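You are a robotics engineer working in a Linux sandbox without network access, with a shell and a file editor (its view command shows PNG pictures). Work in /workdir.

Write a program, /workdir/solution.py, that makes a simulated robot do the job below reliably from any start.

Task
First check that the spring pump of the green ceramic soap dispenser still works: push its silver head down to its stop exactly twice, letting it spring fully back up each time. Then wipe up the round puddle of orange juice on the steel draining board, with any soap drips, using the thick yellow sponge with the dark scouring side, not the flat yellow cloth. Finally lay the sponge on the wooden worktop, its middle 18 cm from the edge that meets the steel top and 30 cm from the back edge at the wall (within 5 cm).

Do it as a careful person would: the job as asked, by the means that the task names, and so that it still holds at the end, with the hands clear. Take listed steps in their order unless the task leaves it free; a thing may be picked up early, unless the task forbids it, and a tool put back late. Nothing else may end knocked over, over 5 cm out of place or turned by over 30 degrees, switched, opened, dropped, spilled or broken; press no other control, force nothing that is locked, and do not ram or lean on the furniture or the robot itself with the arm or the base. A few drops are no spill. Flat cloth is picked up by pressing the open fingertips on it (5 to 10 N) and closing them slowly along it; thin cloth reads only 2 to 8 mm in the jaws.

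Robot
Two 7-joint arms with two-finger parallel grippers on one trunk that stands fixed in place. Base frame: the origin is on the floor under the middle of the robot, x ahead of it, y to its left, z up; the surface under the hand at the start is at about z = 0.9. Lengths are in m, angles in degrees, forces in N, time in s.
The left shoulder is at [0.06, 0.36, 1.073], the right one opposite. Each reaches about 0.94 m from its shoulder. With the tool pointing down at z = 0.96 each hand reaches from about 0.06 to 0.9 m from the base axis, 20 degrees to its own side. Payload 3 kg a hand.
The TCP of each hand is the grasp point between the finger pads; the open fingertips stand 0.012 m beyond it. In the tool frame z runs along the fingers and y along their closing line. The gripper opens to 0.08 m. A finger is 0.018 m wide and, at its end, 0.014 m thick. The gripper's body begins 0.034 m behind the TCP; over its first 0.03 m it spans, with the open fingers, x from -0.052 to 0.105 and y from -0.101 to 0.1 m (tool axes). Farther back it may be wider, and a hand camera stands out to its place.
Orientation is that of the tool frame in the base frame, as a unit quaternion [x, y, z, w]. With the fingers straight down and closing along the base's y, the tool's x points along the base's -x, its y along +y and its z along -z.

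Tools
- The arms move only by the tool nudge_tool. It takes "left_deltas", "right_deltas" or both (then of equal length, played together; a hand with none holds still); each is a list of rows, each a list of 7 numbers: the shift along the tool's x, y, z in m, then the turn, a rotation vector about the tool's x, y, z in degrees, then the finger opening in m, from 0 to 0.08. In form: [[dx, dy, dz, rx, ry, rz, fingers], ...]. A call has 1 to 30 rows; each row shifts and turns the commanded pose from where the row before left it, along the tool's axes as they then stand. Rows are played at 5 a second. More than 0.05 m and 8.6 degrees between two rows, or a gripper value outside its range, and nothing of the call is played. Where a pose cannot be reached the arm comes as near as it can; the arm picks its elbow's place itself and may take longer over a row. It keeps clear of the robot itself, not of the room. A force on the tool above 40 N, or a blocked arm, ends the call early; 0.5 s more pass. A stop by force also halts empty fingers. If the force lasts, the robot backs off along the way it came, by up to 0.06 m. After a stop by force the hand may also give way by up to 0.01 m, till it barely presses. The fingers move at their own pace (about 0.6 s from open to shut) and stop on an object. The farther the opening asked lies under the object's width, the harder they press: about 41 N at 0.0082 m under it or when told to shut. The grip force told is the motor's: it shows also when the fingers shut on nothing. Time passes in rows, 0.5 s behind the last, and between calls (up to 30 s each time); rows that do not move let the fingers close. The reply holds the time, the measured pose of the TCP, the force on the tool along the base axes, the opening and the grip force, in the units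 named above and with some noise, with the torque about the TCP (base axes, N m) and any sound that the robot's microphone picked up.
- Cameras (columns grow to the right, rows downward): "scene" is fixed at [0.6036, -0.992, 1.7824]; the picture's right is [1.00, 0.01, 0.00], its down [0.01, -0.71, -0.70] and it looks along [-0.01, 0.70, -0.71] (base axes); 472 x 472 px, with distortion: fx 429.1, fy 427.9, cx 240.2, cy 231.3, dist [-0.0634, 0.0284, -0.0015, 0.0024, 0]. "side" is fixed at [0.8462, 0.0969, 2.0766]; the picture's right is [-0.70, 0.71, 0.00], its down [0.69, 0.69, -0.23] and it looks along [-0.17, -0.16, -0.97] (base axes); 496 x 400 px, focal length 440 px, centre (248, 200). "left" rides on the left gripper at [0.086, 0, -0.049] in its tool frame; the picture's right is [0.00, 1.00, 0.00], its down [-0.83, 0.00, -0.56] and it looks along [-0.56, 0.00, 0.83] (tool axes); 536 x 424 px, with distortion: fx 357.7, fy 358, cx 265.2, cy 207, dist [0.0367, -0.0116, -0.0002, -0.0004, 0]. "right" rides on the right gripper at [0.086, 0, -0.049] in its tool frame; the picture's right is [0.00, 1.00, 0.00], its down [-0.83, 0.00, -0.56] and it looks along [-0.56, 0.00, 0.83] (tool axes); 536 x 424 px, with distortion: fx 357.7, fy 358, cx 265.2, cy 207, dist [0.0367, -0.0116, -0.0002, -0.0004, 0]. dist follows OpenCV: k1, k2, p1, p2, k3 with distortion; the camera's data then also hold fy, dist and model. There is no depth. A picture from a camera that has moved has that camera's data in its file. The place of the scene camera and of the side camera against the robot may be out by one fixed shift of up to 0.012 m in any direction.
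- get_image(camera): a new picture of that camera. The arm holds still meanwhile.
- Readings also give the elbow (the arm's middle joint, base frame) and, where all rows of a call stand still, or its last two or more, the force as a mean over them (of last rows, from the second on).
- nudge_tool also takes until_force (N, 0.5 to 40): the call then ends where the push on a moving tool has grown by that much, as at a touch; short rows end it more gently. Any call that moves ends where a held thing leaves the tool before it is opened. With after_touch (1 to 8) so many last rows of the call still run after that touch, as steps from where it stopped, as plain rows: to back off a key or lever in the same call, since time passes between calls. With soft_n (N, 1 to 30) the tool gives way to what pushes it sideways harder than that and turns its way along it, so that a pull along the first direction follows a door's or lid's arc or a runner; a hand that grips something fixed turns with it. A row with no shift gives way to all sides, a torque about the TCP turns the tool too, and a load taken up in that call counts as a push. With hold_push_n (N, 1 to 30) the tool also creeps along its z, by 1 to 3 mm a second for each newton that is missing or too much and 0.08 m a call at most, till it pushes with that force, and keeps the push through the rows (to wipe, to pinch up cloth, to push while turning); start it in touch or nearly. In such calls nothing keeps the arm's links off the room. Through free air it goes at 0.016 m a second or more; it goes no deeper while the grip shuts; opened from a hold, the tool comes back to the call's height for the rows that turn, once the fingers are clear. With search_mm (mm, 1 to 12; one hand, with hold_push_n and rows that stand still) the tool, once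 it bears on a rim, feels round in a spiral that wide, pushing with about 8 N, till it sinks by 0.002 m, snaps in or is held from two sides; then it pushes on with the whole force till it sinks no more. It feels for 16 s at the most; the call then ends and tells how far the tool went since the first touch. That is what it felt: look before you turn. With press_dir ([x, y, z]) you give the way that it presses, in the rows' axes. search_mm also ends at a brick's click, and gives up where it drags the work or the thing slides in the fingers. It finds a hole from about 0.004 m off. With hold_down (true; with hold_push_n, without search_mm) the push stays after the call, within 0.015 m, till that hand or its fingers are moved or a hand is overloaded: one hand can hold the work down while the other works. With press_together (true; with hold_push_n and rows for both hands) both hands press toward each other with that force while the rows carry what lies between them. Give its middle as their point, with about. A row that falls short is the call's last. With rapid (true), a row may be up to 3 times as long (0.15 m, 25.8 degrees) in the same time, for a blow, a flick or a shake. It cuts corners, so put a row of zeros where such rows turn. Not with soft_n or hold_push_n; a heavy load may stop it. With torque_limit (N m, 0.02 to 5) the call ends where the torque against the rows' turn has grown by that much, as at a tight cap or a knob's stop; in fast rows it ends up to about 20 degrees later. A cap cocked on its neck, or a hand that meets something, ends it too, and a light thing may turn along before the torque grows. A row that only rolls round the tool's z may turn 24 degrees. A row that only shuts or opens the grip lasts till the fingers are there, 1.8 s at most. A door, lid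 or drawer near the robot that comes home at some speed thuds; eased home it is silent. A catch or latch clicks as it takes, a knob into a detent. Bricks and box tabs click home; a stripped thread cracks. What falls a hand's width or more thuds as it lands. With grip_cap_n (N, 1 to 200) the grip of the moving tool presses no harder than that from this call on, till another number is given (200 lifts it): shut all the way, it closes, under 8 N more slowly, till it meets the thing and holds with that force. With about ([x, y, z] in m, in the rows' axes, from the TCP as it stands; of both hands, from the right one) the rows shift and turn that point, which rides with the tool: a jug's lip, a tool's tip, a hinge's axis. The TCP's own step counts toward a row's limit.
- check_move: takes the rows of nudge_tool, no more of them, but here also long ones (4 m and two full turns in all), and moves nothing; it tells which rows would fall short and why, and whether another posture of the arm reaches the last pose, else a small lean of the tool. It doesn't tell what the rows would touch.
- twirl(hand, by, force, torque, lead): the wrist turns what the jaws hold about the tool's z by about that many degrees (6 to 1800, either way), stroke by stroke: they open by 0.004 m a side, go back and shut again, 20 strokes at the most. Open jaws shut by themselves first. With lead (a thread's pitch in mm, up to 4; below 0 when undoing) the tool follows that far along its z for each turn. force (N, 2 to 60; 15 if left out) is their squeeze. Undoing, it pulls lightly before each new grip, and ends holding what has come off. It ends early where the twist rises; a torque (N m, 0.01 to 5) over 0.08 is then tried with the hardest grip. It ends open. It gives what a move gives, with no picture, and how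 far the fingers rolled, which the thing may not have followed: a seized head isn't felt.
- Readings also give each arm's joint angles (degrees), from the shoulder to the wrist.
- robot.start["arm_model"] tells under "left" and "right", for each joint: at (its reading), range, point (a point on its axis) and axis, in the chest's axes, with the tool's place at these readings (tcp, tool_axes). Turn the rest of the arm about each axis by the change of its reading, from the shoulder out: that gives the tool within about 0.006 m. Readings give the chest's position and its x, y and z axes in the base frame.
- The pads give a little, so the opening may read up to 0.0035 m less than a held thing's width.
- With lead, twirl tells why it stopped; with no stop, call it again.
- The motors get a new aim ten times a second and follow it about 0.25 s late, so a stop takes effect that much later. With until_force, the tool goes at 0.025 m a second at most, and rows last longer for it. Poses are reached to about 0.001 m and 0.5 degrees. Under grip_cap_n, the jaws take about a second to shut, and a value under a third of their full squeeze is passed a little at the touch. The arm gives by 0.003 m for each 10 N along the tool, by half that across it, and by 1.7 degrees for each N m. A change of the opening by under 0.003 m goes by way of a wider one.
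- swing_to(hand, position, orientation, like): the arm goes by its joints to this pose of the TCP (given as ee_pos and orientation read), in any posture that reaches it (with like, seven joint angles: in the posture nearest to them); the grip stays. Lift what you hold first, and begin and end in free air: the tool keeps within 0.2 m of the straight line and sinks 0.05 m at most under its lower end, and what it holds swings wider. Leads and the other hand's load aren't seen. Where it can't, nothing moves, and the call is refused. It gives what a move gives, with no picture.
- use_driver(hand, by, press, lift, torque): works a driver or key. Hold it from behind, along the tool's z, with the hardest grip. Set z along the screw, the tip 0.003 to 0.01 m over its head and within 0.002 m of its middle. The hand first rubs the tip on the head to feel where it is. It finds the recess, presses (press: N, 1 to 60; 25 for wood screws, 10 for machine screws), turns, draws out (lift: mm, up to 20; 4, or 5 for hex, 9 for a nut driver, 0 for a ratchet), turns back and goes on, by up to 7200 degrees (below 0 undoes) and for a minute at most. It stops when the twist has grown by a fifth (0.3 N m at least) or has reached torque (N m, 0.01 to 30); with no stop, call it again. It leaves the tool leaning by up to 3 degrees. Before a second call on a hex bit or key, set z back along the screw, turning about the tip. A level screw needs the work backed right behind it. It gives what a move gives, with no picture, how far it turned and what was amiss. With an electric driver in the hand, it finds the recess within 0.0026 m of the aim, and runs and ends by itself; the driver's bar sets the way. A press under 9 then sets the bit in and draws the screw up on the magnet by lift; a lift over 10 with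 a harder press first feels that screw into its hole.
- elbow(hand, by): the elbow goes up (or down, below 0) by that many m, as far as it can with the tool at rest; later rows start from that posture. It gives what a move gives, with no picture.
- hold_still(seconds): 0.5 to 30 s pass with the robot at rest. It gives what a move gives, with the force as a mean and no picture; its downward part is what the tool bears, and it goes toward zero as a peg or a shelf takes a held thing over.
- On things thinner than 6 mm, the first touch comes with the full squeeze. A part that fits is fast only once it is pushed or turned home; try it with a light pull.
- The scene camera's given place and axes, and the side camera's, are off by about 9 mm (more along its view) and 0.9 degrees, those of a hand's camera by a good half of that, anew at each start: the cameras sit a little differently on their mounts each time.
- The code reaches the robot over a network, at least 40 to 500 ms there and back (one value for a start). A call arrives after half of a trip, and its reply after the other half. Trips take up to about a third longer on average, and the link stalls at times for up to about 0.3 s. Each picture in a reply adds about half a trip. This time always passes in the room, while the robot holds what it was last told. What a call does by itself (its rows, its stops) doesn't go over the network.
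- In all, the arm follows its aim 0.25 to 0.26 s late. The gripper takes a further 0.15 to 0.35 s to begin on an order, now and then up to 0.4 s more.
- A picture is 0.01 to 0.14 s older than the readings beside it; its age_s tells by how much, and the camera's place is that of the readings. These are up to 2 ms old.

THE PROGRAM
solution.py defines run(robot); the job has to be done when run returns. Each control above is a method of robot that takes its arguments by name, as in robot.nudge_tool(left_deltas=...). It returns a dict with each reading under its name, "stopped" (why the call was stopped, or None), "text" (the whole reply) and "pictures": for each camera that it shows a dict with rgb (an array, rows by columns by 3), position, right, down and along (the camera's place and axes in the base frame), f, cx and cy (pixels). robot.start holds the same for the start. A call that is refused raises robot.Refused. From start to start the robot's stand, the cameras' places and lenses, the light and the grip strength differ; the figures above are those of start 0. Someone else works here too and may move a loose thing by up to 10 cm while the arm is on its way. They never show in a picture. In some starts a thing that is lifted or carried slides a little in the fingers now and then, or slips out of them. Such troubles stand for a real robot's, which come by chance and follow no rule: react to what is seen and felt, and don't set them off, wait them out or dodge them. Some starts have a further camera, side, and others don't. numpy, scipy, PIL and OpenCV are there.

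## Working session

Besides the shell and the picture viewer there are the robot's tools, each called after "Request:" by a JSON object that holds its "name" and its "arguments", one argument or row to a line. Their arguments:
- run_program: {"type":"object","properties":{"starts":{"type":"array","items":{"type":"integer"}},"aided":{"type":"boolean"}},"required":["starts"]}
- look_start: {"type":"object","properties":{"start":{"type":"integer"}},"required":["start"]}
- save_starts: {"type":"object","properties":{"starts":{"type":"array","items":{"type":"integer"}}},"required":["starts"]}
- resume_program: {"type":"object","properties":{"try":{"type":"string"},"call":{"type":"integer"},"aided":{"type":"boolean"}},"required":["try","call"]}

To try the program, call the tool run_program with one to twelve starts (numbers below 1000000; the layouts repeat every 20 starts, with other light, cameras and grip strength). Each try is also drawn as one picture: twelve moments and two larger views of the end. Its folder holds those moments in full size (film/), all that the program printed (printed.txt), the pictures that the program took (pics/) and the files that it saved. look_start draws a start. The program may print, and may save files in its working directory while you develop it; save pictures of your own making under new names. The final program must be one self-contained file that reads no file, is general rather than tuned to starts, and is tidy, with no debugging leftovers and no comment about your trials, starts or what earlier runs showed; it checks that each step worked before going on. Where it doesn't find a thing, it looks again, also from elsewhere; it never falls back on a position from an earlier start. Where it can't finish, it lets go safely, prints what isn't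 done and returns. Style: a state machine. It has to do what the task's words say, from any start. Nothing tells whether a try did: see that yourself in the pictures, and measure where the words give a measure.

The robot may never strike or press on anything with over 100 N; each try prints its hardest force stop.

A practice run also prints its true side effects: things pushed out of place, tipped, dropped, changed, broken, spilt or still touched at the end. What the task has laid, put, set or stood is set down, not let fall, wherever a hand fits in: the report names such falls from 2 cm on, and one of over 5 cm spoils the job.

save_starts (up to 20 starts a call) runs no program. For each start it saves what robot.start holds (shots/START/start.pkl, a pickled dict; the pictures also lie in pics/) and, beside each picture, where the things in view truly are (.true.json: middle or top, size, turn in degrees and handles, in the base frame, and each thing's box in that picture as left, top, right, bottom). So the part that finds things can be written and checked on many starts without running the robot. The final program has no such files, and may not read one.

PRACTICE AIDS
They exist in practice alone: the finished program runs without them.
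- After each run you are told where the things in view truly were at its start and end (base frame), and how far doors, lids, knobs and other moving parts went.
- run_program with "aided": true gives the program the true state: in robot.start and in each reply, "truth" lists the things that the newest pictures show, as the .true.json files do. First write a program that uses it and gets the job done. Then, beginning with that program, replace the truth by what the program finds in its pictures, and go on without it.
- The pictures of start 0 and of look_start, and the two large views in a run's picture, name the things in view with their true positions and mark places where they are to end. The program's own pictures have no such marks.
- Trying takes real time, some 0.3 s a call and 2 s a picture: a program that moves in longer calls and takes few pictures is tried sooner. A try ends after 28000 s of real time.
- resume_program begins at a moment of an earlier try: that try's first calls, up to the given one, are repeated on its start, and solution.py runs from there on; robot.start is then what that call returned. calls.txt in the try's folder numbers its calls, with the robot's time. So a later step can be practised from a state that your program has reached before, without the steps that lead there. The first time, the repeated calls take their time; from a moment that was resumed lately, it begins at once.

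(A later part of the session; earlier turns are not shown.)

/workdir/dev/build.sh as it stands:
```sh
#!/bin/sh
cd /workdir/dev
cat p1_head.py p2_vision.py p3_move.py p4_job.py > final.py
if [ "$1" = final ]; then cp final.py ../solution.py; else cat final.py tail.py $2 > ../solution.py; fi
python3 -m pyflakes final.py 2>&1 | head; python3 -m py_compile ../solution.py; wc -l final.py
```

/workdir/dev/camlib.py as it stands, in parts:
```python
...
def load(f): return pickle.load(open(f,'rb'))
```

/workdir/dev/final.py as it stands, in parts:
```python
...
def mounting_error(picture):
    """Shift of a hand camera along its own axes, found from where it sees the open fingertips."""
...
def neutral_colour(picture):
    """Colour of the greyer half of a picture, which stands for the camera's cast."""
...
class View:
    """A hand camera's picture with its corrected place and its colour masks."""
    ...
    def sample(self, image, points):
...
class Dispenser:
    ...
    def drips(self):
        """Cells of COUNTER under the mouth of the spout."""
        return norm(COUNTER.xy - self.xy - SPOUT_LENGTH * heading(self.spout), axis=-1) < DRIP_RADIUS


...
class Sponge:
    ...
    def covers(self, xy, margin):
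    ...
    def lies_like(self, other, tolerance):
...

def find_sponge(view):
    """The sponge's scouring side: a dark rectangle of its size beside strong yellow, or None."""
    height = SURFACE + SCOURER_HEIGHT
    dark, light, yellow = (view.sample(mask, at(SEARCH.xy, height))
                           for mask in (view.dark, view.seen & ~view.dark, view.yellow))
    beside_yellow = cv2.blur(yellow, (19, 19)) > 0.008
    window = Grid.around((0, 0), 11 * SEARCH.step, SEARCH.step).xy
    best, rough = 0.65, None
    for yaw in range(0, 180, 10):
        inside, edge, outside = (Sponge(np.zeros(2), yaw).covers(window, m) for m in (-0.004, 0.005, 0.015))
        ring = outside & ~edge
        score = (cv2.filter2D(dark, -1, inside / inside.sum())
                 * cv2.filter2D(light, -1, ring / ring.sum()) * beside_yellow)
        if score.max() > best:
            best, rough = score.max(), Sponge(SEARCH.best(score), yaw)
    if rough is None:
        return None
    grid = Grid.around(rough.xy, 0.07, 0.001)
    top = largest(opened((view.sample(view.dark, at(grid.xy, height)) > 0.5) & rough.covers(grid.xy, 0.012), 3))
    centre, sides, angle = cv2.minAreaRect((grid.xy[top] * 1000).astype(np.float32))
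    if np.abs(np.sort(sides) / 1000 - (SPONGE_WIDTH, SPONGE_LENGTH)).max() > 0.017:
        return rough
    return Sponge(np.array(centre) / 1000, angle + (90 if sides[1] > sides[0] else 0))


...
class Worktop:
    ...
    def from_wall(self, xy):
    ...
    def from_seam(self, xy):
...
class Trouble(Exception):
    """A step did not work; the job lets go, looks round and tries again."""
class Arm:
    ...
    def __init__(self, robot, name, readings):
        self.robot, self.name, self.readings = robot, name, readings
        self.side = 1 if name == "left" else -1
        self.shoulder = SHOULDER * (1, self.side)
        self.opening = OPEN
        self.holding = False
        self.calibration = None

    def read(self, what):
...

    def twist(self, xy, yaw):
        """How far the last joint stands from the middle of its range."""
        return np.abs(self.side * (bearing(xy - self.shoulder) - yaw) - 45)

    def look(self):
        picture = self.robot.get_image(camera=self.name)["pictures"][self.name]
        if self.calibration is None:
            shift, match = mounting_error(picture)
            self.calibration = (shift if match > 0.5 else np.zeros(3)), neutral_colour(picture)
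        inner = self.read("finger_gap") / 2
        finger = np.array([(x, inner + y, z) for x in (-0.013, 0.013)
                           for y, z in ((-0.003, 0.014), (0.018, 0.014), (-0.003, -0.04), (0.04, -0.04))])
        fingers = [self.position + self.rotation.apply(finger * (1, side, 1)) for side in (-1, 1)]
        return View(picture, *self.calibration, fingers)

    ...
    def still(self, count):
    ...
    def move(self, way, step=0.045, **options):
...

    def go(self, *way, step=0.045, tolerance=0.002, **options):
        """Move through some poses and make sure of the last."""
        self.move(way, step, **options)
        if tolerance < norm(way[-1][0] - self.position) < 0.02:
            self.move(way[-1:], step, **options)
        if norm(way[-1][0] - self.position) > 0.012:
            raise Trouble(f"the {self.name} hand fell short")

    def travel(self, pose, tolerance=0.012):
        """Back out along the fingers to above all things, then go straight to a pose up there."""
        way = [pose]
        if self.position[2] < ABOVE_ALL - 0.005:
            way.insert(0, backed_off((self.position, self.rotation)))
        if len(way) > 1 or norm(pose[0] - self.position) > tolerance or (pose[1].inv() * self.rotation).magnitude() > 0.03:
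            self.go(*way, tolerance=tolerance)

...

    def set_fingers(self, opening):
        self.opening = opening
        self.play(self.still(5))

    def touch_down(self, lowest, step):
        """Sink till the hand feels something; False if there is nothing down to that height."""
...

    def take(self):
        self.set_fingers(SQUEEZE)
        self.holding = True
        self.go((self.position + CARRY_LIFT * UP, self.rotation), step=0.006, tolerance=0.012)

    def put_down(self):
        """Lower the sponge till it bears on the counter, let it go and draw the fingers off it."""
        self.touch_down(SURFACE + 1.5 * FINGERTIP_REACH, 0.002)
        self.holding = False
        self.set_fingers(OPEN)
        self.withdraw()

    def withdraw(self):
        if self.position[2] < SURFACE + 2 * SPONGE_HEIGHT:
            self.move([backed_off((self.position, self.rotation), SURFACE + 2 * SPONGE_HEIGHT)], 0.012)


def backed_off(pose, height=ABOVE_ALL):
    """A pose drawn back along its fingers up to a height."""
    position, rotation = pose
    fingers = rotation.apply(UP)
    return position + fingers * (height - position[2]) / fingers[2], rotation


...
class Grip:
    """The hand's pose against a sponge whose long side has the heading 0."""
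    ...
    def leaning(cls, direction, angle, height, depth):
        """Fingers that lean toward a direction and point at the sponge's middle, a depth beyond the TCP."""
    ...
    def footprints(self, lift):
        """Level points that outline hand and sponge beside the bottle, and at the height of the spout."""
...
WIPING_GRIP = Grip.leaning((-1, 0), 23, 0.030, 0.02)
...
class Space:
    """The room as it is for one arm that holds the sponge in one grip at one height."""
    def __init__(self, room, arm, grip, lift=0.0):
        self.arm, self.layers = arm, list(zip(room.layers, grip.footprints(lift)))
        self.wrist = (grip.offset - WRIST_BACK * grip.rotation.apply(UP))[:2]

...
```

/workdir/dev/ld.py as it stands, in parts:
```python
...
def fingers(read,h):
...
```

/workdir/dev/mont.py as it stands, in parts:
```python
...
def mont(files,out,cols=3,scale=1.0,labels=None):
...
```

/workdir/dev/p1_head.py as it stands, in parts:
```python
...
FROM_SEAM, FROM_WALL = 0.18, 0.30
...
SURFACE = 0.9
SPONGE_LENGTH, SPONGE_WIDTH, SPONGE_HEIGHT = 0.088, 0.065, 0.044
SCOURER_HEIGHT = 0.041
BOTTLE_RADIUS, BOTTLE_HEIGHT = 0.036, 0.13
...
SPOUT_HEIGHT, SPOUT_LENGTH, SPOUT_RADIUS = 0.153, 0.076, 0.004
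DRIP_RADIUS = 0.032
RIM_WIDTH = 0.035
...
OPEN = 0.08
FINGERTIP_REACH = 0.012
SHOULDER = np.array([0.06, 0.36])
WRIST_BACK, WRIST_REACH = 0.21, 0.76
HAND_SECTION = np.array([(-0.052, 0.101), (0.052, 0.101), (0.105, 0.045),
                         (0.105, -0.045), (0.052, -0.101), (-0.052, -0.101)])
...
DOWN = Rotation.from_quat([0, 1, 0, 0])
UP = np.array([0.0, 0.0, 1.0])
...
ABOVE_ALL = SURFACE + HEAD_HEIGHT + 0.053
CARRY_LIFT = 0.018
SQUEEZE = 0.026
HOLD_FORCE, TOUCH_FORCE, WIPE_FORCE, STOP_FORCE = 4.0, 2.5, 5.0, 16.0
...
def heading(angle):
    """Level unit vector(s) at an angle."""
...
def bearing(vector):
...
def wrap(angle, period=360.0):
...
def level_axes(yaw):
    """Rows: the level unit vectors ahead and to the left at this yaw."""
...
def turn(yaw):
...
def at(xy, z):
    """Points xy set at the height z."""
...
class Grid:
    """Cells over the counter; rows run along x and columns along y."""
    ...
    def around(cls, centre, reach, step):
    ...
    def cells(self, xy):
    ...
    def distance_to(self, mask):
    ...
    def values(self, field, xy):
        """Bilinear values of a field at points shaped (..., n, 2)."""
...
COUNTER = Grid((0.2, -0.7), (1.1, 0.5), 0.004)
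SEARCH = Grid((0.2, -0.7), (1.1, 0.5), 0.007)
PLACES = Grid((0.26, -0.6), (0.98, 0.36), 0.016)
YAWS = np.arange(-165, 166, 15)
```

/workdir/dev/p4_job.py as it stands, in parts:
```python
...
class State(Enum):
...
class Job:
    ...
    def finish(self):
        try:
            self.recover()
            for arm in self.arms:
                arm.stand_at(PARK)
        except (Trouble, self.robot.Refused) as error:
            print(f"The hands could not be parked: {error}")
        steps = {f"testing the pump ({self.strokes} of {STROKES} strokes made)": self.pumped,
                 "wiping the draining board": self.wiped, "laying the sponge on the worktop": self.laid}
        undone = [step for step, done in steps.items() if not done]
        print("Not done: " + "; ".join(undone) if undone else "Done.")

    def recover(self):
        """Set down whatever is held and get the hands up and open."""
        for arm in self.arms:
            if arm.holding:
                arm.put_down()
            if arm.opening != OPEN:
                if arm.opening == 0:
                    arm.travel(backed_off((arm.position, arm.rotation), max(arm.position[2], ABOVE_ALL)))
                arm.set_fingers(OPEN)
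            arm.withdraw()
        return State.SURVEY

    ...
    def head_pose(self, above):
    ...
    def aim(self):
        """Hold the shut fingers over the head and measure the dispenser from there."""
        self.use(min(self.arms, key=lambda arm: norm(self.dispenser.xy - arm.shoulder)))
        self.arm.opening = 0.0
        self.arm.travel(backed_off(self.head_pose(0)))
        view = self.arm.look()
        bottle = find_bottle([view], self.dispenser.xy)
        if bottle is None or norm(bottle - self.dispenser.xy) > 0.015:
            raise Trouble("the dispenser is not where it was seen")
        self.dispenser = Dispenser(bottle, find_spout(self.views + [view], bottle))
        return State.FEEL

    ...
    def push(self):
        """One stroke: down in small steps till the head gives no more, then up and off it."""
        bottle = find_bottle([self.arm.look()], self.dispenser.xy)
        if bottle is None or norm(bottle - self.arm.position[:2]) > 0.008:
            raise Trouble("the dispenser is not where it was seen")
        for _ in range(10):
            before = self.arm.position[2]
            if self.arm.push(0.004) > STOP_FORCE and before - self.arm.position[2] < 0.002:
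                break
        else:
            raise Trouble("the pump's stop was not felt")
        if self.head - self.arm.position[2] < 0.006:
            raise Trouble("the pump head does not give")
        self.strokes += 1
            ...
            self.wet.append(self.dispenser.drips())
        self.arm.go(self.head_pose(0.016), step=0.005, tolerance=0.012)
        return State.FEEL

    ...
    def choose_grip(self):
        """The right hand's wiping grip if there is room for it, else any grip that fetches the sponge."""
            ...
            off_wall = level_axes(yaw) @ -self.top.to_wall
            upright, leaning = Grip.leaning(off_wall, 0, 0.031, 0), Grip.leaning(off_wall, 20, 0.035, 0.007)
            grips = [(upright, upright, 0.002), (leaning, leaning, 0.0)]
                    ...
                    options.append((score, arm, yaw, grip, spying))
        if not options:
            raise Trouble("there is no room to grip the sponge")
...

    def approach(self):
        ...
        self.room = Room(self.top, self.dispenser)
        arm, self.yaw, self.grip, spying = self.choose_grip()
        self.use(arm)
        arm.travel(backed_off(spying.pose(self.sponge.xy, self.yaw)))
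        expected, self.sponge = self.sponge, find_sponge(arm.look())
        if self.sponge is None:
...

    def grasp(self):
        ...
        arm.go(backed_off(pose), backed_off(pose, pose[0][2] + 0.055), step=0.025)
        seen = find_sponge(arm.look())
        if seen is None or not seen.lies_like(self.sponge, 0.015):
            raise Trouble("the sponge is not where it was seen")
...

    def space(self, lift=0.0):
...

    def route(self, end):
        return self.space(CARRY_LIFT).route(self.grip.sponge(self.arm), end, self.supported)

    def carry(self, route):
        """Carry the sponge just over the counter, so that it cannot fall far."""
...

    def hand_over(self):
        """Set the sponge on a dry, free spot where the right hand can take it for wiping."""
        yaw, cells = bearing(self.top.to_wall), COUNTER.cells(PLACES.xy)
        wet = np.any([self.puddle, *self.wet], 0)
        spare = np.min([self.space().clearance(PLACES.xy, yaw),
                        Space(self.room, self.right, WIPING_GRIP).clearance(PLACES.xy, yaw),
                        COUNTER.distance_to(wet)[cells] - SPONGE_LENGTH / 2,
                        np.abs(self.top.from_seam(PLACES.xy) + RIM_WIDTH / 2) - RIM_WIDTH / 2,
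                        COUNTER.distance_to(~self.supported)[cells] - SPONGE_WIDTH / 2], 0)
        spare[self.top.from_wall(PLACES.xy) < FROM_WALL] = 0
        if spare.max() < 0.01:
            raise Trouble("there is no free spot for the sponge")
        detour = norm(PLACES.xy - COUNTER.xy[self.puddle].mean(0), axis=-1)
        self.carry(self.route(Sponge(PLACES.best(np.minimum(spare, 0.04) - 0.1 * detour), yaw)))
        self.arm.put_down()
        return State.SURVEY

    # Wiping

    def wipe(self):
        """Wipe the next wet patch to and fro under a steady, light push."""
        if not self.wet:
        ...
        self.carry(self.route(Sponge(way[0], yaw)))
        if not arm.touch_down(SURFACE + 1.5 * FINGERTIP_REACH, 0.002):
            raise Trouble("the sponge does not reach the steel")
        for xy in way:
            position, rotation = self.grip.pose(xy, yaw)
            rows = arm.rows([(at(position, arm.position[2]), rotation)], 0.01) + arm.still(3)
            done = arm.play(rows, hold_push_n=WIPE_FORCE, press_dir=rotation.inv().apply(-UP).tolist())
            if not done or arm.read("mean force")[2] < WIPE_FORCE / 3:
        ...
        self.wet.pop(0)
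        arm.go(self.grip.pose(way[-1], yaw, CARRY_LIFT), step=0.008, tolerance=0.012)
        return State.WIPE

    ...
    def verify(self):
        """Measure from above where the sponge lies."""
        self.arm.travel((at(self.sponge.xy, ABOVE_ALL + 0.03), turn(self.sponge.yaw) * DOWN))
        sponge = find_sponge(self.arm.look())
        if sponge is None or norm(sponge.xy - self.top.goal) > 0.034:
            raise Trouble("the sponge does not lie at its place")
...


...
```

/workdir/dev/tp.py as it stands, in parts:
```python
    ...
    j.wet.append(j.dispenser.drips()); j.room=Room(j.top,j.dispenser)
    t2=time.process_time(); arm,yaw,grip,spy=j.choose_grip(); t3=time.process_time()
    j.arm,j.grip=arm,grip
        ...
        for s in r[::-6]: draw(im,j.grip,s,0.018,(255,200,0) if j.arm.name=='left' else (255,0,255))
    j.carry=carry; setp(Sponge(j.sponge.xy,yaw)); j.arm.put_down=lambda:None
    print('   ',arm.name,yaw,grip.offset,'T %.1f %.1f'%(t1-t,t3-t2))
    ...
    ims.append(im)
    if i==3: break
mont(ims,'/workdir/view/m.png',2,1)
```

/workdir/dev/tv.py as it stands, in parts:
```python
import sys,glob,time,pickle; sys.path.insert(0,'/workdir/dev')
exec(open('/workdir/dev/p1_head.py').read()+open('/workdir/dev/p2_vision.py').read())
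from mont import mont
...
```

View /workdir/view/a.png

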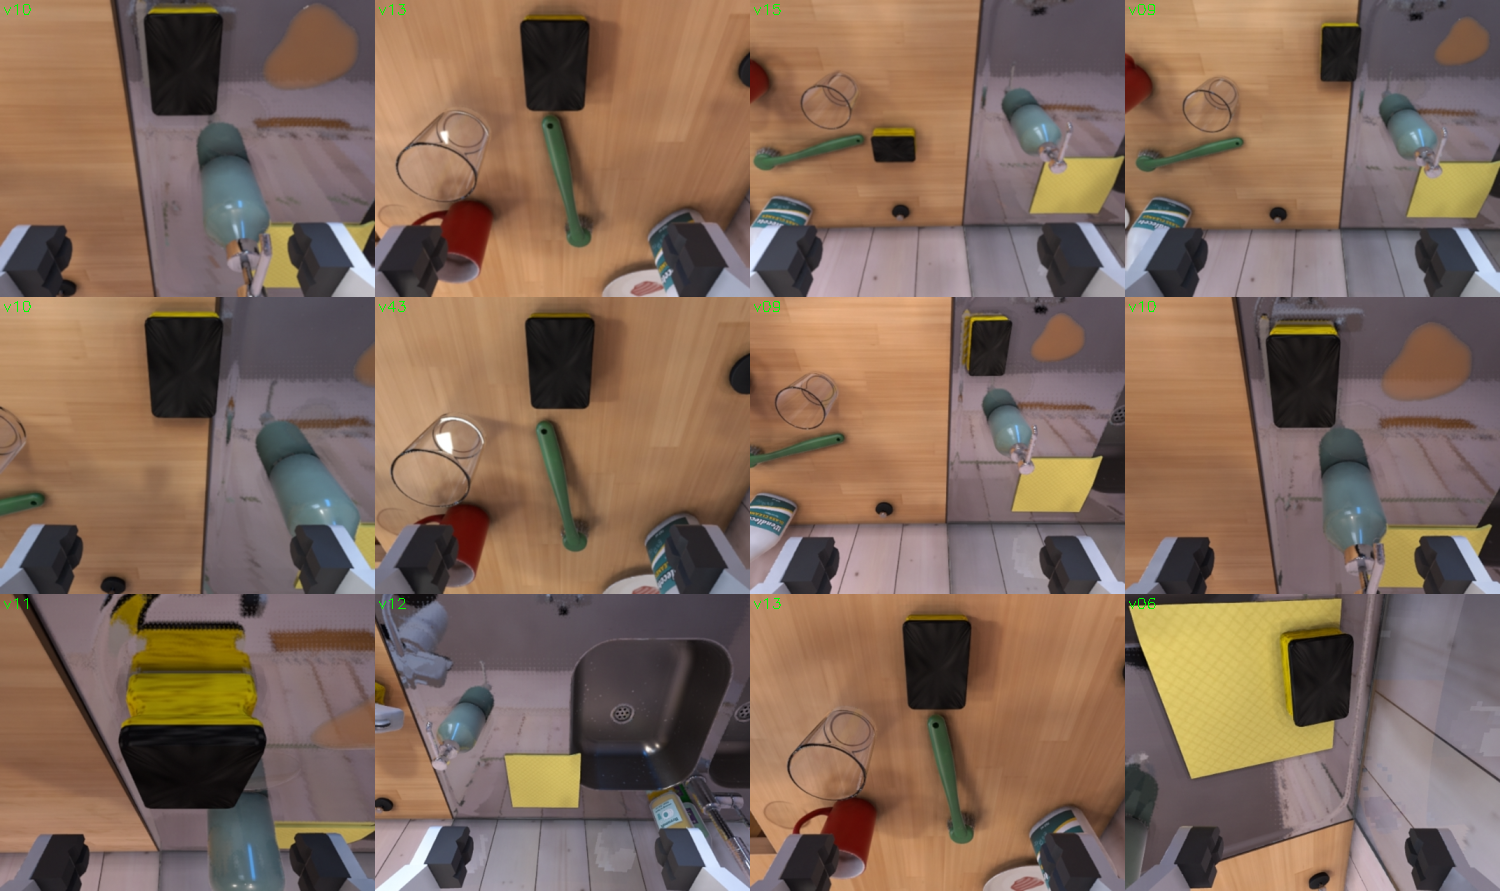

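```bash
cd /workdir; cat >> dev/ld.py <<'E'
def runviews(d):
    cal={}
    for f in sorted(glob.glob(d+'/v*.pkl')):
        X=pickle.load(open(f,'rb')); h=X['cam']
        if h not in ('left','right'): continue
        if h not in cal: cal[h]=(mounting_error(X['pic'])[0],neutral_colour(X['pic']))
        T=X['truth'] or []
        yield f[-7:-4],h,View(X['pic'],*cal[h],fingers(X['read'],h)),{t['name']:t for t in T}
E
cat > dev/ts.py <<'E'
exec(open('/workdir/dev/ld.py').read())
for d in sorted(glob.glob('/workdir/runs/006_*')):
    out=[]
    for n,h,v,T in runviews(d):
        if int(n[1:])>15 or 'scouring sponge' not in T: continue
        c=np.array(T['scouring sponge']['centre'][:2]); s=find_sponge(v)
        y=cv2.blur(v.sample(v.yellow,at(SEARCH.xy,0.941)),(19,19))[SEARCH.cells(c)]
        out.append('%s%s y%.3f %s'%(n,h[0],y,None if s is None else np.round((s.xy-c)*1000)))
    print(d[-2:],' | '.join(out))
v=[x for x in runviews('/workdir/runs/006_start13') if x[0]=='v10'][0][2]
print(v.picture['rgb'][18:34:2,260], neutral_colour(pickle.load(open('/workdir/runs/006_start13/v02.pkl','rb'))['pic']))
E
python3 dev/ts.py; grep -h until_force runs/006_*/log.txt | grep stopped | awk '{print $7,$11}' | tr '\n' ' '
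```

```text
11 v01l y0.181 [15.  2.] | v02r y0.046 None | v03l y0.204 [5. 3.] | v04l y0.175 None | v05l y0.164 None | v06l y0.037 [-1. -3.] | v07l y0.044 [ 1. -3.] | v08l y0.050 [ 6. -1.] | v09r y0.096 [-7. -6.] | v10r y0.019 [-1. -2.] | v11r y0.017 [-9. -1.] | v12l y0.068 None | v13r y0.000 None | v14l y0.051 None | v15r y0.087 [-3. -4.]
12 v01l y0.169 [9. 4.] | v02r y0.050 None | v03r y0.141 [-6.  1.] | v04r y0.118 [-7. -1.] | v05r y0.120 [-7. -1.] | v06l y0.019 [-2. -1.] | v07l y0.029 [-1. -2.] | v08l y0.063 None | v09r y0.022 [-2. -1.] | v10r y0.019 [-1. -1.] | v11r y0.036 [-4. -0.] | v12l y0.000 None | v13r y0.021 [-2.  1.]
13 v01l y0.112 [-4. -5.] | v02r y0.102 None | v03l y0.129 [-4. -6.] | v04l y0.125 [-7. -5.] | v05l y0.125 [-9. -5.] | v06l y0.047 [-2.  0.] | v07l y0.022 [-1. -3.] | v08l y0.098 None | v09r y0.022 [5. 3.] | v10r y0.006 None | v11l y0.095 None | v12r y0.022 [5. 3.] | v13r y0.001 None | v14l y0.088 None | v15r y0.022 [5. 3.]
14 v01l y0.100 [-5.  3.] | v02r y0.130 None | v03r y0.129 [-6. -4.] | v04r y0.114 [-8. -5.] | v05r y0.113 [-7. -5.] | v06l y0.053 [ 2. -1.] | v07l y0.044 [ 1. -3.] | v08l y0.101 [-4.  7.] | v09r y0.045 [-4. -3.] | v10r y0.022 [-2. -1.] | v11r y0.017 [-9.  0.] | v12l y0.038 None | v13r y0.019 [0. 1.]
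[[122  94  63]
 [129 105  48]
 [149 130  18]
 [168 148   6]
 [175 157  23]
 [ 90  78  17]
 [ 19  18  11]
 [ 20  19  20]] [127. 119. 126.]
1.0744] 0.0] 1.0742] 0.4] 1.0743] -0.4] 0.9323] 2.2] 0.9308] 1.5] 0.9309] 1.9] 0.934] 0.0] 1.0743] 0.5] 1.0744] -0.4] 1.0745] 0.7] 0.9371] 1.3] 0.9287] 1.3] 0.9294] 0.1] 0.9317] 0.9] 1.0743] 0.2] 1.0741] 1.0] 1.0743] 1.0] 0.9356] 2.0] 0.9303] 1.6] 0.9301] 2.2] 0.9339] 0.4] 1.0743] 1.1] 1.0742] 1.0] 1.0742] 0.5] 0.9328] 2.1] 0.9332] 1.1] 0.9328] 2.4] 0.9356] 0.5] 
```

```bash
cd /workdir; cat > dev/ts.py <<'E'
exec(open('/workdir/dev/ld.py').read())
ims=[]
for d,names in (('11',('v02','v09','v15','v03','v05')),('13',('v02','v09','v12','v03','v05'))):
    V={n:v for n,h,v,T in runviews('/workdir/runs/006_start'+d) if n in names}
    g=Grid.around((0.468,0.02),0.07,0.0005)
    for n in names:
        im=np.stack([V[n].sample(V[n].picture['rgb'][...,c],at(g.xy,0.897)) for c in(2,1,0)],-1)
        m=np.median(im); ims.append(np.clip((im-m)*2.5+128,0,255).astype(np.uint8))
mont(ims,'/workdir/view/m.png',5,1)
E
python3 dev/ts.py
```

```text
(no output)
```

View /workdir/view/m.png

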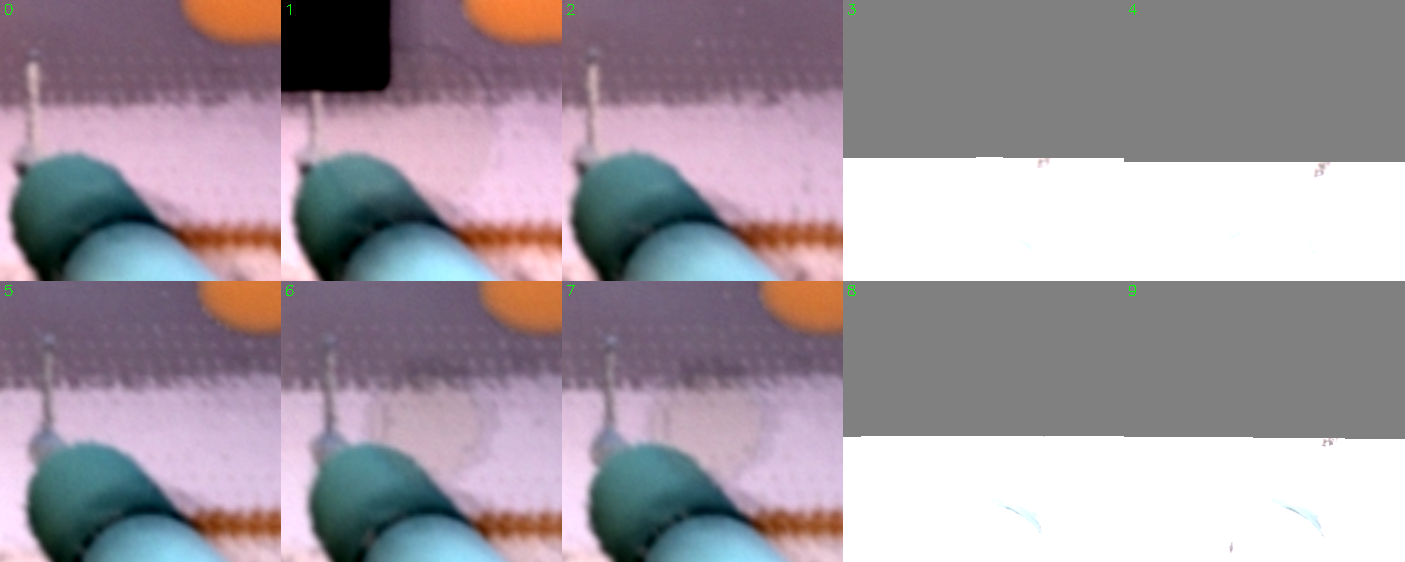

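```bash
cd /workdir; cat > dev/td.py <<'E'
exec(open('/workdir/dev/ld.py').read())
def rect(v,g): return np.stack([v.sample(v.picture['rgb'][...,c],at(g.xy,0.897)) for c in(2,1,0)],-1)+5
def diff(a,b,g):
    A,B=np.log(rect(a,g)),np.log(rect(b,g))
    s,_=cv2.phaseCorrelate(A.mean(2).astype(np.float64),B.mean(2).astype(np.float64),cv2.createHanningWindow(A.shape[:2],cv2.CV_64F))
    if np.abs(s).max()<8: A=ndimage.shift(A,(s[1],s[0],0),order=1,mode='nearest')
    D=cv2.GaussianBlur(B-A,(0,0),1.5); D-=np.median(D,(0,1))
    im=np.clip(128+D*1500,0,255).astype(np.uint8); im=np.ascontiguousarray(im)
    n=len(g.xy)//2
    for k in range(0,360,15): cv2.circle(im,(int(n+45.7*np.cos(np.radians(k))),int(n+45.7*np.sin(np.radians(k)))),1,(0,0,255),-1)
    cv2.circle(im,(n,n+110),54,(0,255,0),1)
    return im
if __name__=='__main__':
  ims=[]
  for d,o,pairs in (('11',(-.05,0),('02 09','01 08','02 15','01 12')),('12',(-.05,-.05),('02 09','01 08','01 12','01 12')),('13',(-.05,0),('02 09','01 08','02 39','01 42')),('14',(-.05,-.05),('02 09','01 08','01 12','01 12'))):
    V={n[1:]:v for n,h,v,T in runviews('/workdir/runs/006_start'+d)}
    g=Grid.around(np.add((0.518,0.02),o),0.091,0.0007)
    ims+=[diff(V[p[:2]],V[p[3:]],g) for p in pairs]
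  mont(ims,'/workdir/view/m.png',4,1)
E
python3 dev/td.py; grep -c . runs/006_start11/calls.txt; grep 'look\|^[A-Z]' runs/006_start13/log.txt | tail -22 | tr '\n' ' '
```

```text
163
  look left 35   look right 36 APPROACH   look right 37 RECOVER SURVEY   look left 38   look right 39 APPROACH   look right 40 GRASP   look right 41 WIPE WIPE WIPE INSPECT   look left 42 LAY VERIFY   look right 43 RECOVER RECOVER 
```

View /workdir/view/m.png

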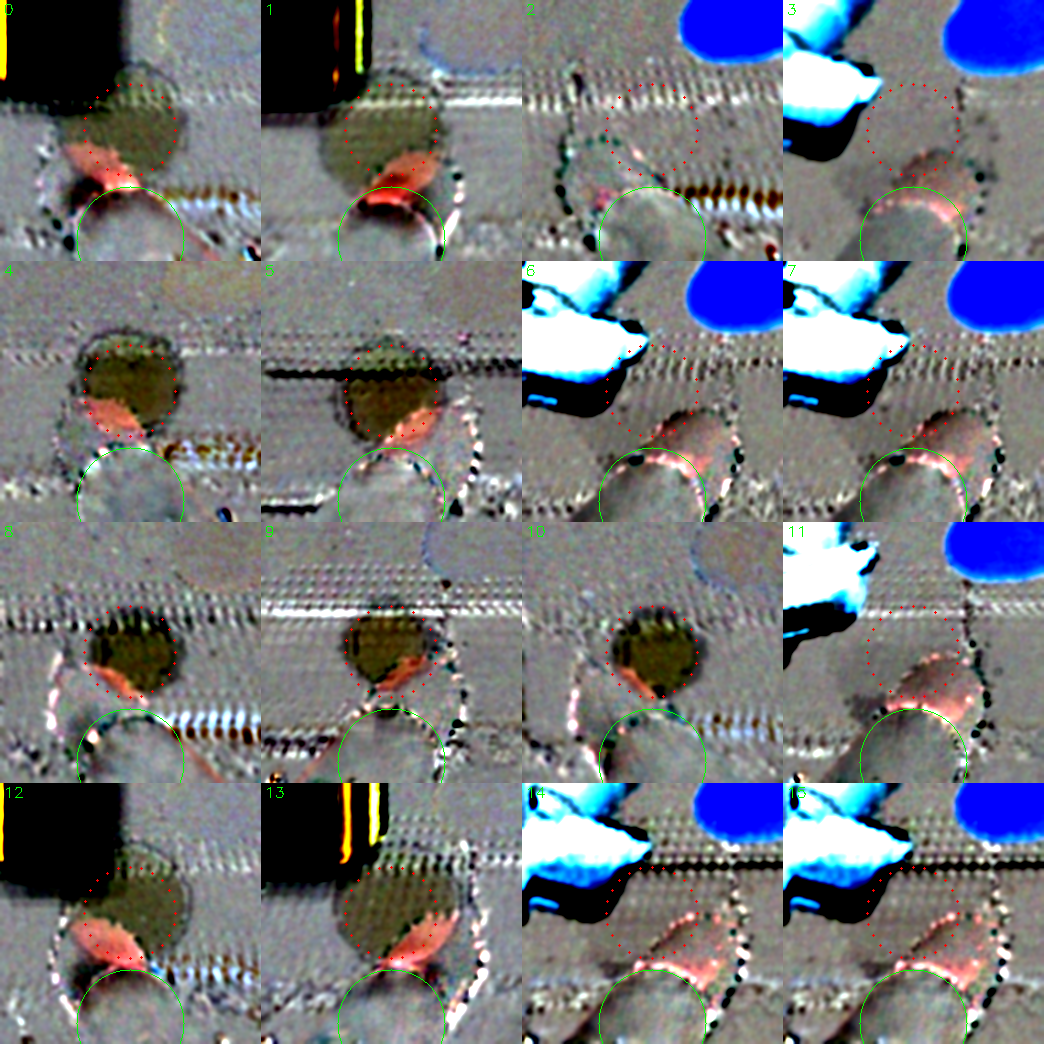

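```bash
cd /workdir; python3 - <<'E'
def cut(s,a,b,new=''):
    i=s.index(a); j=s.index(b,i) if b else len(s); return s[:i]+new+s[j:]
def rep(s,a,b):
    assert a in s, a
    return s.replace(a,b)
s=open('dev/p1_head.py').read()
s=rep(s,"SCOURER_HEIGHT = 0.041","SCOURER_HEIGHT = 0.039")
s=rep(s,"DRIP_RADIUS = 0.032","DRIP_RADIUS = 0.044")
s=rep(s,"SHOULDER = np.array([0.06, 0.36])\nWRIST_BACK, WRIST_REACH = 0.21, 0.76\n","SHOULDER = np.array([0.06, 0.36, 1.073])\nARM_LENGTH, WRIST_BACK, WRIST_ASIDE = 0.715, 0.21, 0.088\n")
open('dev/p1_head.py','w').write(s)

s=open('dev/p2_vision.py').read()
s=rep(s,'''        """Cells of COUNTER under the mouth of the spout."""
        return norm(COUNTER.xy - self.xy - SPOUT_LENGTH * heading(self.spout), axis=-1) < DRIP_RADIUS
''','''        """Cells of COUNTER that soap from the spout may spread over."""
        relative = COUNTER.xy - self.xy
        return ((norm(relative - SPOUT_LENGTH * heading(self.spout), axis=-1) < DRIP_RADIUS)
                & (norm(relative, axis=-1) > BOTTLE_RADIUS + 0.006))
''')
s=rep(s,'''def find_sponge(view):
    """The sponge's scouring side: a dark rectangle of its size beside strong yellow, or None."""''','''def find_sponge(view, expected=None):
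    """The scouring side: a dark rectangle of the sponge's size beside yellow or where expected, or None."""''')
s=rep(s,'''    beside_yellow = cv2.blur(yellow, (19, 19)) > 0.008
''','''    likely = cv2.blur(yellow, (19, 19)) > 0.008
    if expected:
        likely |= expected.covers(SEARCH.xy, 0)
''')
s=rep(s,"* beside_yellow)","* likely)")
open('dev/p2_vision.py','w').write(s)

s=open('dev/p3_move.py').read()
s=rep(s,"self.shoulder = SHOULDER * (1, self.side)","self.shoulder = SHOULDER * (1, self.side, 1)")
s=cut(s,"    def twist(self","    def look(self",'''    def twist(self, xy, yaw):
        """How far the last joint would stand from the middle of its range."""
        return np.abs(self.side * (bearing(xy - self.shoulder[:2]) - yaw) - 45)

    def spare_reach(self, pose):
        fingers = pose[1].apply(UP)
        span = self.shoulder - pose[0] + WRIST_BACK * fingers
        return ARM_LENGTH - np.hypot(span @ fingers, norm(np.cross(span, fingers), axis=-1) - WRIST_ASIDE)

''')
s=cut(s,"    def travel(self","    def set_fingers",'''    def rise(self):
        """Back out along the fingers, which sweeps no new room, to above all things."""
        if self.position[2] < ABOVE_ALL - 0.01:
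            self.move([backed_off((self.position, self.rotation))], 0.02)

    def travel(self, pose):
        """Go to a pose that is above all things."""
        self.rise()
        if norm(pose[0] - self.position) > 0.008 or (pose[1].inv() * self.rotation).magnitude() > 0.03:
            self.go(pose, exact=False)

    def stand_at(self, place):
        self.travel((np.multiply(place, (1, self.side, 1)), DOWN))

''')
s=cut(s,"    def go(self","    def rise(self",'''    def go(self, *way, step=0.045, exact=True, **options):
        """Move through some poses and make sure of the last."""
        self.move(way, step, **options)
        if exact and 0.002 < norm(way[-1][0] - self.position) < 0.02:
            self.move(way[-1:], step, **options)
        if norm(way[-1][0] - self.position) > 0.02:
            raise Trouble(f"the {self.name} hand fell short")

''')
s=cut(s,"    def take(self","def backed_off",'''    def take(self):
        self.set_fingers(SQUEEZE)
        self.holding = True
        self.move([(self.position + CARRY_LIFT * UP, self.rotation)], 0.006)

    def let_go(self):
        """Lower what is held till the counter bears it, then end above all things with open fingers."""
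        if self.holding:
            self.touch_down(LOWEST, 0.002)
            self.holding = False
        if self.opening == SQUEEZE:
            self.set_fingers(OPEN)
        self.rise()
        if self.opening != OPEN:
            self.set_fingers(OPEN)


''')
s=rep(s,"(height - position[2]) / fingers[2]","(height - position[..., 2:]) / fingers[2]")
s=cut(s,"        self.arm, self.layers = arm","    def route(self",'''        self.arm, self.grip = arm, grip
        self.layers = list(zip(room.layers, grip.footprints(lift)))

    def clearance(self, xy, yaw):
        """Room to spare with the sponge at each xy; the ends of the arm's range count as walls."""
        gaps = [COUNTER.values(field, xy[..., None, :] + points @ level_axes(yaw)).min(-1)
                for field, points in self.layers]
        pose = self.grip.pose(xy, yaw)
        limits = [self.arm.spare_reach(pose), self.arm.spare_reach(backed_off(pose)),
                  0.004 * (152 - self.arm.twist(xy, yaw))]
        return np.min(gaps + limits, 0)

''')
open('dev/p3_move.py','w').write(s)
s=open('dev/p1_head.py').read()
s=rep(s,"CARRY_LIFT = 0.018\n","LOWEST = SURFACE + FINGERTIP_REACH + 0.006\nCARRY_LIFT = 0.018\n")
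open('dev/p1_head.py','w').write(s)

s=open('dev/p4_job.py').read()
s=cut(s,'''        for arm in self.arms:
            if arm.holding:''',"        return State.SURVEY",'''        for arm in self.arms:
            arm.let_go()
''')
s=rep(s,"norm(self.dispenser.xy - arm.shoulder)","norm(self.dispenser.xy - arm.shoulder[:2])")
s=rep(s,'''        self.arm.travel(backed_off(self.head_pose(0)))
        self.arm.set_fingers(OPEN)
''','''        self.arm.let_go()
''')
s=rep(s,"self.arm.go(self.head_pose(0.016), step=0.005, tolerance=0.012)","self.arm.move([self.head_pose(0.02)], 0.005)")
s=cut(s,"            upright, leaning =","        if not options",'''            grips = [(Grip.leaning(off_wall, 0, 0.031, 0), 0.002), (Grip.leaning(off_wall, 20, 0.035, 0.007), 0.0)]
            if arm is self.right:
                grips.append((WIPING_GRIP, 0.02))
            for grip, bonus in grips:
                clearance = Space(self.room, arm, grip).clearance(self.sponge.xy, yaw)
                if clearance > 0:
                    score = min(clearance, 0.025) + bonus - 2e-5 * arm.twist(self.sponge.xy, yaw)
                    options.append((score, arm, yaw, grip))
''')
s=rep(s,"arm, self.yaw, self.grip, spying = self.choose_grip()","arm, self.yaw, self.grip = self.choose_grip()")
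s=rep(s,"backed_off(spying.pose(","backed_off(self.grip.pose(")
s=rep(s,"expected, self.sponge = self.sponge, find_sponge(arm.look())","expected, self.sponge = self.sponge, find_sponge(arm.look(), self.sponge)")
s=rep(s,'''        seen = find_sponge(arm.look())
        if seen is None or not seen.lies_like(self.sponge, 0.015):''','''        seen = find_sponge(arm.look(), self.sponge)
        if seen is None or not seen.lies_like(self.sponge, 0.018):''')
s=cut(s,"    def hand_over(self)","    # Wiping",'''    def hand_over(self):
        """Set the sponge on a dry, flat spot where the right hand can take it for wiping."""
        seam = self.top.from_seam(COUNTER.xy)
        unfit = np.any([self.puddle, *self.wet, ~self.supported, (-RIM_WIDTH < seam) & (seam < 0),
                        self.top.from_wall(COUNTER.xy) < FROM_WALL], 0)
        ground = COUNTER.distance_to(unfit)[COUNTER.cells(PLACES.xy)] - SPONGE_LENGTH / 2
        giver, taker = self.space(), Space(self.room, self.right, WIPING_GRIP)
        spare = np.stack([
            np.min([ground + 0.02, giver.clearance(PLACES.xy, yaw),
                    np.maximum(taker.clearance(PLACES.xy, yaw), taker.clearance(PLACES.xy, wrap(yaw + 180)))], 0)
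            for yaw in YAWS], -1)
        if spare.max() < 0.01:
            raise Trouble("there is no free spot for the sponge")
        detour = norm(PLACES.xy - COUNTER.xy[self.puddle].mean(0), axis=-1)[..., None]
        score = np.minimum(spare, 0.03) - 0.06 * detour - 3e-5 * np.abs(YAWS)
        row, column, yaw = np.unravel_index(np.argmax(score), score.shape)
        self.carry(self.route(Sponge(PLACES.xy[row, column], YAWS[yaw])))
        self.arm.let_go()
        return State.SURVEY

''')
s=rep(s,"arm.touch_down(SURFACE + 1.5 * FINGERTIP_REACH, 0.002)","arm.touch_down(LOWEST, 0.002)")
s=rep(s,'''        for xy in way:
            position, rotation = self.grip.pose(xy, yaw)
            rows = arm.rows([(at(position, arm.position[2]), rotation)], 0.01) + arm.still(3)
''','''        for xy in way[1:]:
            position, rotation = self.grip.pose(xy, yaw)
            rows = arm.still(3) + arm.rows([(at(position, arm.position[2]), rotation)], 0.01) + arm.still(2)
''')
s=rep(s,"arm.go(self.grip.pose(way[-1], yaw, CARRY_LIFT), step=0.008, tolerance=0.012)","arm.move([self.grip.pose(way[-1], yaw, CARRY_LIFT)], 0.008)")
s=rep(s,"self.arm.put_down()","self.arm.let_go()")
s=rep(s,'''        self.arm.travel((at(self.sponge.xy, ABOVE_ALL + 0.03), turn(self.sponge.yaw) * DOWN))
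        sponge = find_sponge(self.arm.look())
''','''        sponge = find_sponge(self.arm.look(), self.sponge)
''')
open('dev/p4_job.py','w').write(s)
E
sed -i 's/python3 -m pyflakes final.py 2>&1 | head; //' dev/build.sh; dev/build.sh dev
sed -i 's/arm,yaw,grip,spy=/arm,yaw,grip=/g; s/j.arm.put_down=/j.arm.let_go=/; s/if i==3: break/if i==5: break/; s/,2,1)$/,3,0.7)/' dev/tp.py; python3 dev/tp.py | sed 's/np.float64//; s/np.int64//; s/Sponge(xy=array//' | grep -v '^    route [0-9] '
```

```text
971 final.py
t1 [] sponge [11. -1.]-1 None None [ 6. -1.]0 [ 2. -3.]-0 [ 1. -5.]-1 None
    left -90.0 [-0.    -0.002  0.035] T 0.4 0.0
    route 34 ([ 0.388, -0.072]), yaw=(0.0)) min gap 0.028 end 0.028
    right 0.0 True T 1.9
    lanes 0 0.0180 [0.401 0.006 0.401 0.149 0.444 0.006] T 0.3
    lanes 0 -0.0020 [ 0.489 -0.066  0.489  0.073  0.512 -0.066] T 0.3
    route 14 ([ 0.602, -0.314]), yaw=(-90.0)) min gap 0.025 end 0.025
    goal err [0.002 0.016] T 0.5
10 [] sponge [3. 0.]-1 None None [6. 2.]0 [-1. -1.]0 [ 1. -3.]1 None
    left -90.0 [-0.    -0.002  0.035] T 0.4 0.0
    route 31 ([ 0.372, -0.056]), yaw=(0.0)) min gap 0.041 end 0.042
    right 0.0 True T 1.7
    lanes 0 0.0180 [0.401 0.006 0.401 0.149 0.444 0.006] T 0.3
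    lanes 5 -0.0040 [ 0.495 -0.069  0.482  0.071  0.516 -0.068] T 0.3
    route 15 ([ 0.601, -0.311]), yaw=(-90.0)) min gap 0.024 end 0.024
    goal err [0.001 0.019] T 0.5
t2 [] sponge [9. 1.]-1 None None [2. 3.]-0 [ 4. -4.]-1 [ 2. -6.]-1 None
    left -90.0 [-0.    -0.002  0.035] T 0.4 0.0
    route 32 ([ 0.372, -0.008]), yaw=(0.0)) min gap 0.023 end 0.041
    right 0.0 True T 1.5
    lanes 0 0.0180 [0.401 0.008 0.401 0.155 0.444 0.008] T 0.3
    lanes 5 -0.0040 [ 0.495 -0.068  0.482  0.073  0.516 -0.066] T 0.3
    route 15 ([ 0.598, -0.258]), yaw=(-90.0)) min gap 0.025 end 0.025
    goal err [-0.002  0.022] T 0.5
t3 [] sponge [9. 2.]2 None None [ 4. -1.]-2 [ 0. -4.]1 [ 0. -4.]1 None
    left -87.35745477676392 [-0.    -0.002  0.035] T 0.4 0.0
    route 32 ([ 0.42 , -0.008]), yaw=(0.0)) min gap 0.026 end 0.047
    right 0.0 True T 1.5
    lanes 0 0.0180 [0.399 0.008 0.399 0.147 0.442 0.008] T 0.3
    lanes 5 -0.0040 [ 0.497 -0.068  0.484  0.073  0.518 -0.066] T 0.3
    route 13 ([ 0.638, -0.261]), yaw=(-90.0)) min gap 0.026 end 0.026
    goal err [-0.012  0.019] T 0.5
t4 [] sponge [11.  0.]-1 None None [ 1. -4.]0 [-0. -3.]1 [ 1. -5.]1 None
    left -90.0 [-0.    -0.002  0.035] T 0.4 0.0
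    route 34 ([ 0.388, -0.072]), yaw=(0.0)) min gap 0.023 end 0.028
    right 0.0 True T 1.6
    lanes 0 0.0180 [0.401 0.006 0.401 0.149 0.444 0.006] T 0.3
    lanes 5 -0.0050 [ 0.499 -0.073  0.486  0.067  0.519 -0.072] T 0.3
    route 15 ([ 0.594, -0.318]), yaw=(-90.0)) min gap 0.025 end 0.025
    goal err [-0.006  0.012] T 0.5
t5 [] sponge [11. -1.]-1 None None [4. 4.]1 [ 0. -4.]0 [ 0. -5.]1 None
    left -90.0 [-0.    -0.002  0.035] T 0.4 0.0
    route 33 ([ 0.372, -0.008]), yaw=(0.0)) min gap 0.023 end 0.038
    right 0.0 True T 1.6
    lanes 0 0.0180 [0.401 0.008 0.401 0.151 0.444 0.008] T 0.3
    lanes 0 -0.0040 [ 0.485 -0.064  0.485  0.075  0.506 -0.064] T 0.3
    route 14 ([ 0.598, -0.258]), yaw=(-90.0)) min gap 0.025 end 0.025
    goal err [-0.002  0.022] T 0.5
```

```bash
cd /workdir; grep -rl "laid on the spill" runs 2>/dev/null | head; ls runs/006_start11 | grep -v '^v[0-9]'; ls runs/003_start0 runs/002_start0 | head -40; cat dev/e2.py | head -60
```

```text
calls.txt
film
film.png
log.txt
pics
printed.txt
solution.py
runs/002_start0:
a0.pkl
a0.png
a1.pkl
a1.png
a2.pkl
a2.png
a3.pkl
a3.png
a4.pkl
a4.png
a5.pkl
a5.png
a6.pkl
a6.png
a7.pkl
a7.png
a8.pkl
a8.png
calls.txt
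film
film.png
pics
printed.txt
solution.py

runs/003_start0:
b0.pkl
b0.png
b1.pkl
b1.png
b10.pkl
b10.png
b11.pkl
b11.png
b2.pkl
b2.png
b3.pkl
b3.png
b4.pkl
def run(robot):
    b = Bot(robot)
    c = np.array(b.truth('scouring sponge')['centre'])
    b.go('right', [0.35, -0.35, 1.3], tool_frame())
    b.go('left', [c[0] - 0.12, c[1], 1.10], tool_frame(0, 0, 0))
    b.look('left', 'b0')
    for pitch in (0, 15):
      for roll in (0, -10, -15, -20, -25, -30):
        R = grip_frame(-90, pitch, roll)
        p, Q = b.pose('left')
        rows = b.rows('left', [(c + [0, 0, 0.0], R)], step=0.04)
        r = robot.check_move(left_deltas=rows); print(pitch, roll, r['text'][:300])
    R = grip_frame(-90, 15, -22)
    b.go('left', c + [-0.05, 0.04, 0.15], R)
    b.look('left', 'b1'); b.look('scene', 'b2'); b.look('side', 'b3')
    z = R.apply([0, 0, 1])
    g = c + [0, 0, 0.004]
    b.go('left', g + [0, 0, 0.05], R, step=0.02, until_force=6)
    b.look('left', 'b4')
    b.go('left', g, R, step=0.005, until_force=6)
    b.look('left', 'b5'); b.look('scene', 'b6')
    for gap in (0.06, 0.05, 0.04, 0.03):
        b.play('left', [[0, 0, 0, 0, 0, 0, gap]] * 3); b.say('left', 'grip')
    r = b.look('left', 'b7'); print(b.truth('scouring sponge', r))
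    b.go('left', g + [-0.01, 0, 0.06], R, step=0.01)
    r = b.look('left', 'b8'); print(b.truth('scouring sponge', r))
    b.go('left', [0.65, 0.2, 1.05], grip_frame(-90, 15, 0), step=0.02)
    r = b.look('left', 'b9'); print(b.truth('scouring sponge', r))
    b.go('left', [0.45, 0.15, 1.0], grip_frame(0, 15, 0), step=0.02)
    r = b.look('left', 'b10'); print(b.truth('scouring sponge', r))
    b.look('scene', 'b11')
```

```bash
cd /workdir; python3 - <<'E'
def cut(s,a,b,new=''):
    i=s.index(a); j=s.index(b,i) if b else len(s); return s[:i]+new+s[j:]
s=open('dev/p4_job.py').read()
s=cut(s,"        unfit = np.any(","        giver, taker",'''        uneven = ~self.supported | (-RIM_WIDTH < seam) & (seam < 0) | (self.top.from_wall(COUNTER.xy) < FROM_WALL)
        ground = np.minimum(COUNTER.distance_to(np.any([self.puddle, *self.wet], 0)) - SPONGE_LENGTH / 2,
                            COUNTER.distance_to(uneven) - SPONGE_WIDTH / 4)[COUNTER.cells(PLACES.xy)]
''')
s=s.replace("np.min([ground + 0.02, giver","np.min([ground, giver")
open('dev/p4_job.py','w').write(s)
E
dev/build.sh dev; python3 dev/tp.py | sed 's/np.float64//; s/np.int64//; s/Sponge(xy=array//' | grep -A1 '^    route [234][0-9] '
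```

```text
971 final.py
    route 41 ([ 0.388, -0.2  ]), yaw=(-45.0)) min gap 0.031 end 0.055
    right 135.0 True T 2.1
--
    route 40 ([ 0.356, -0.2  ]), yaw=(-30.0)) min gap 0.034 end 0.034
    right 150.0 True T 1.6
--
    route 41 ([ 0.388, -0.152]), yaw=(-15.0)) min gap 0.023 end 0.038
    right 165.0 True T 1.4
--
    route 32 ([ 0.404, -0.008]), yaw=(0.0)) min gap 0.026 end 0.063
    right 0.0 True T 1.5
--
    route 41 ([ 0.356, -0.2  ]), yaw=(-30.0)) min gap 0.022 end 0.033
    right 150.0 True T 1.5
--
    route 41 ([ 0.388, -0.152]), yaw=(-15.0)) min gap 0.023 end 0.038
    right 165.0 True T 1.6
```

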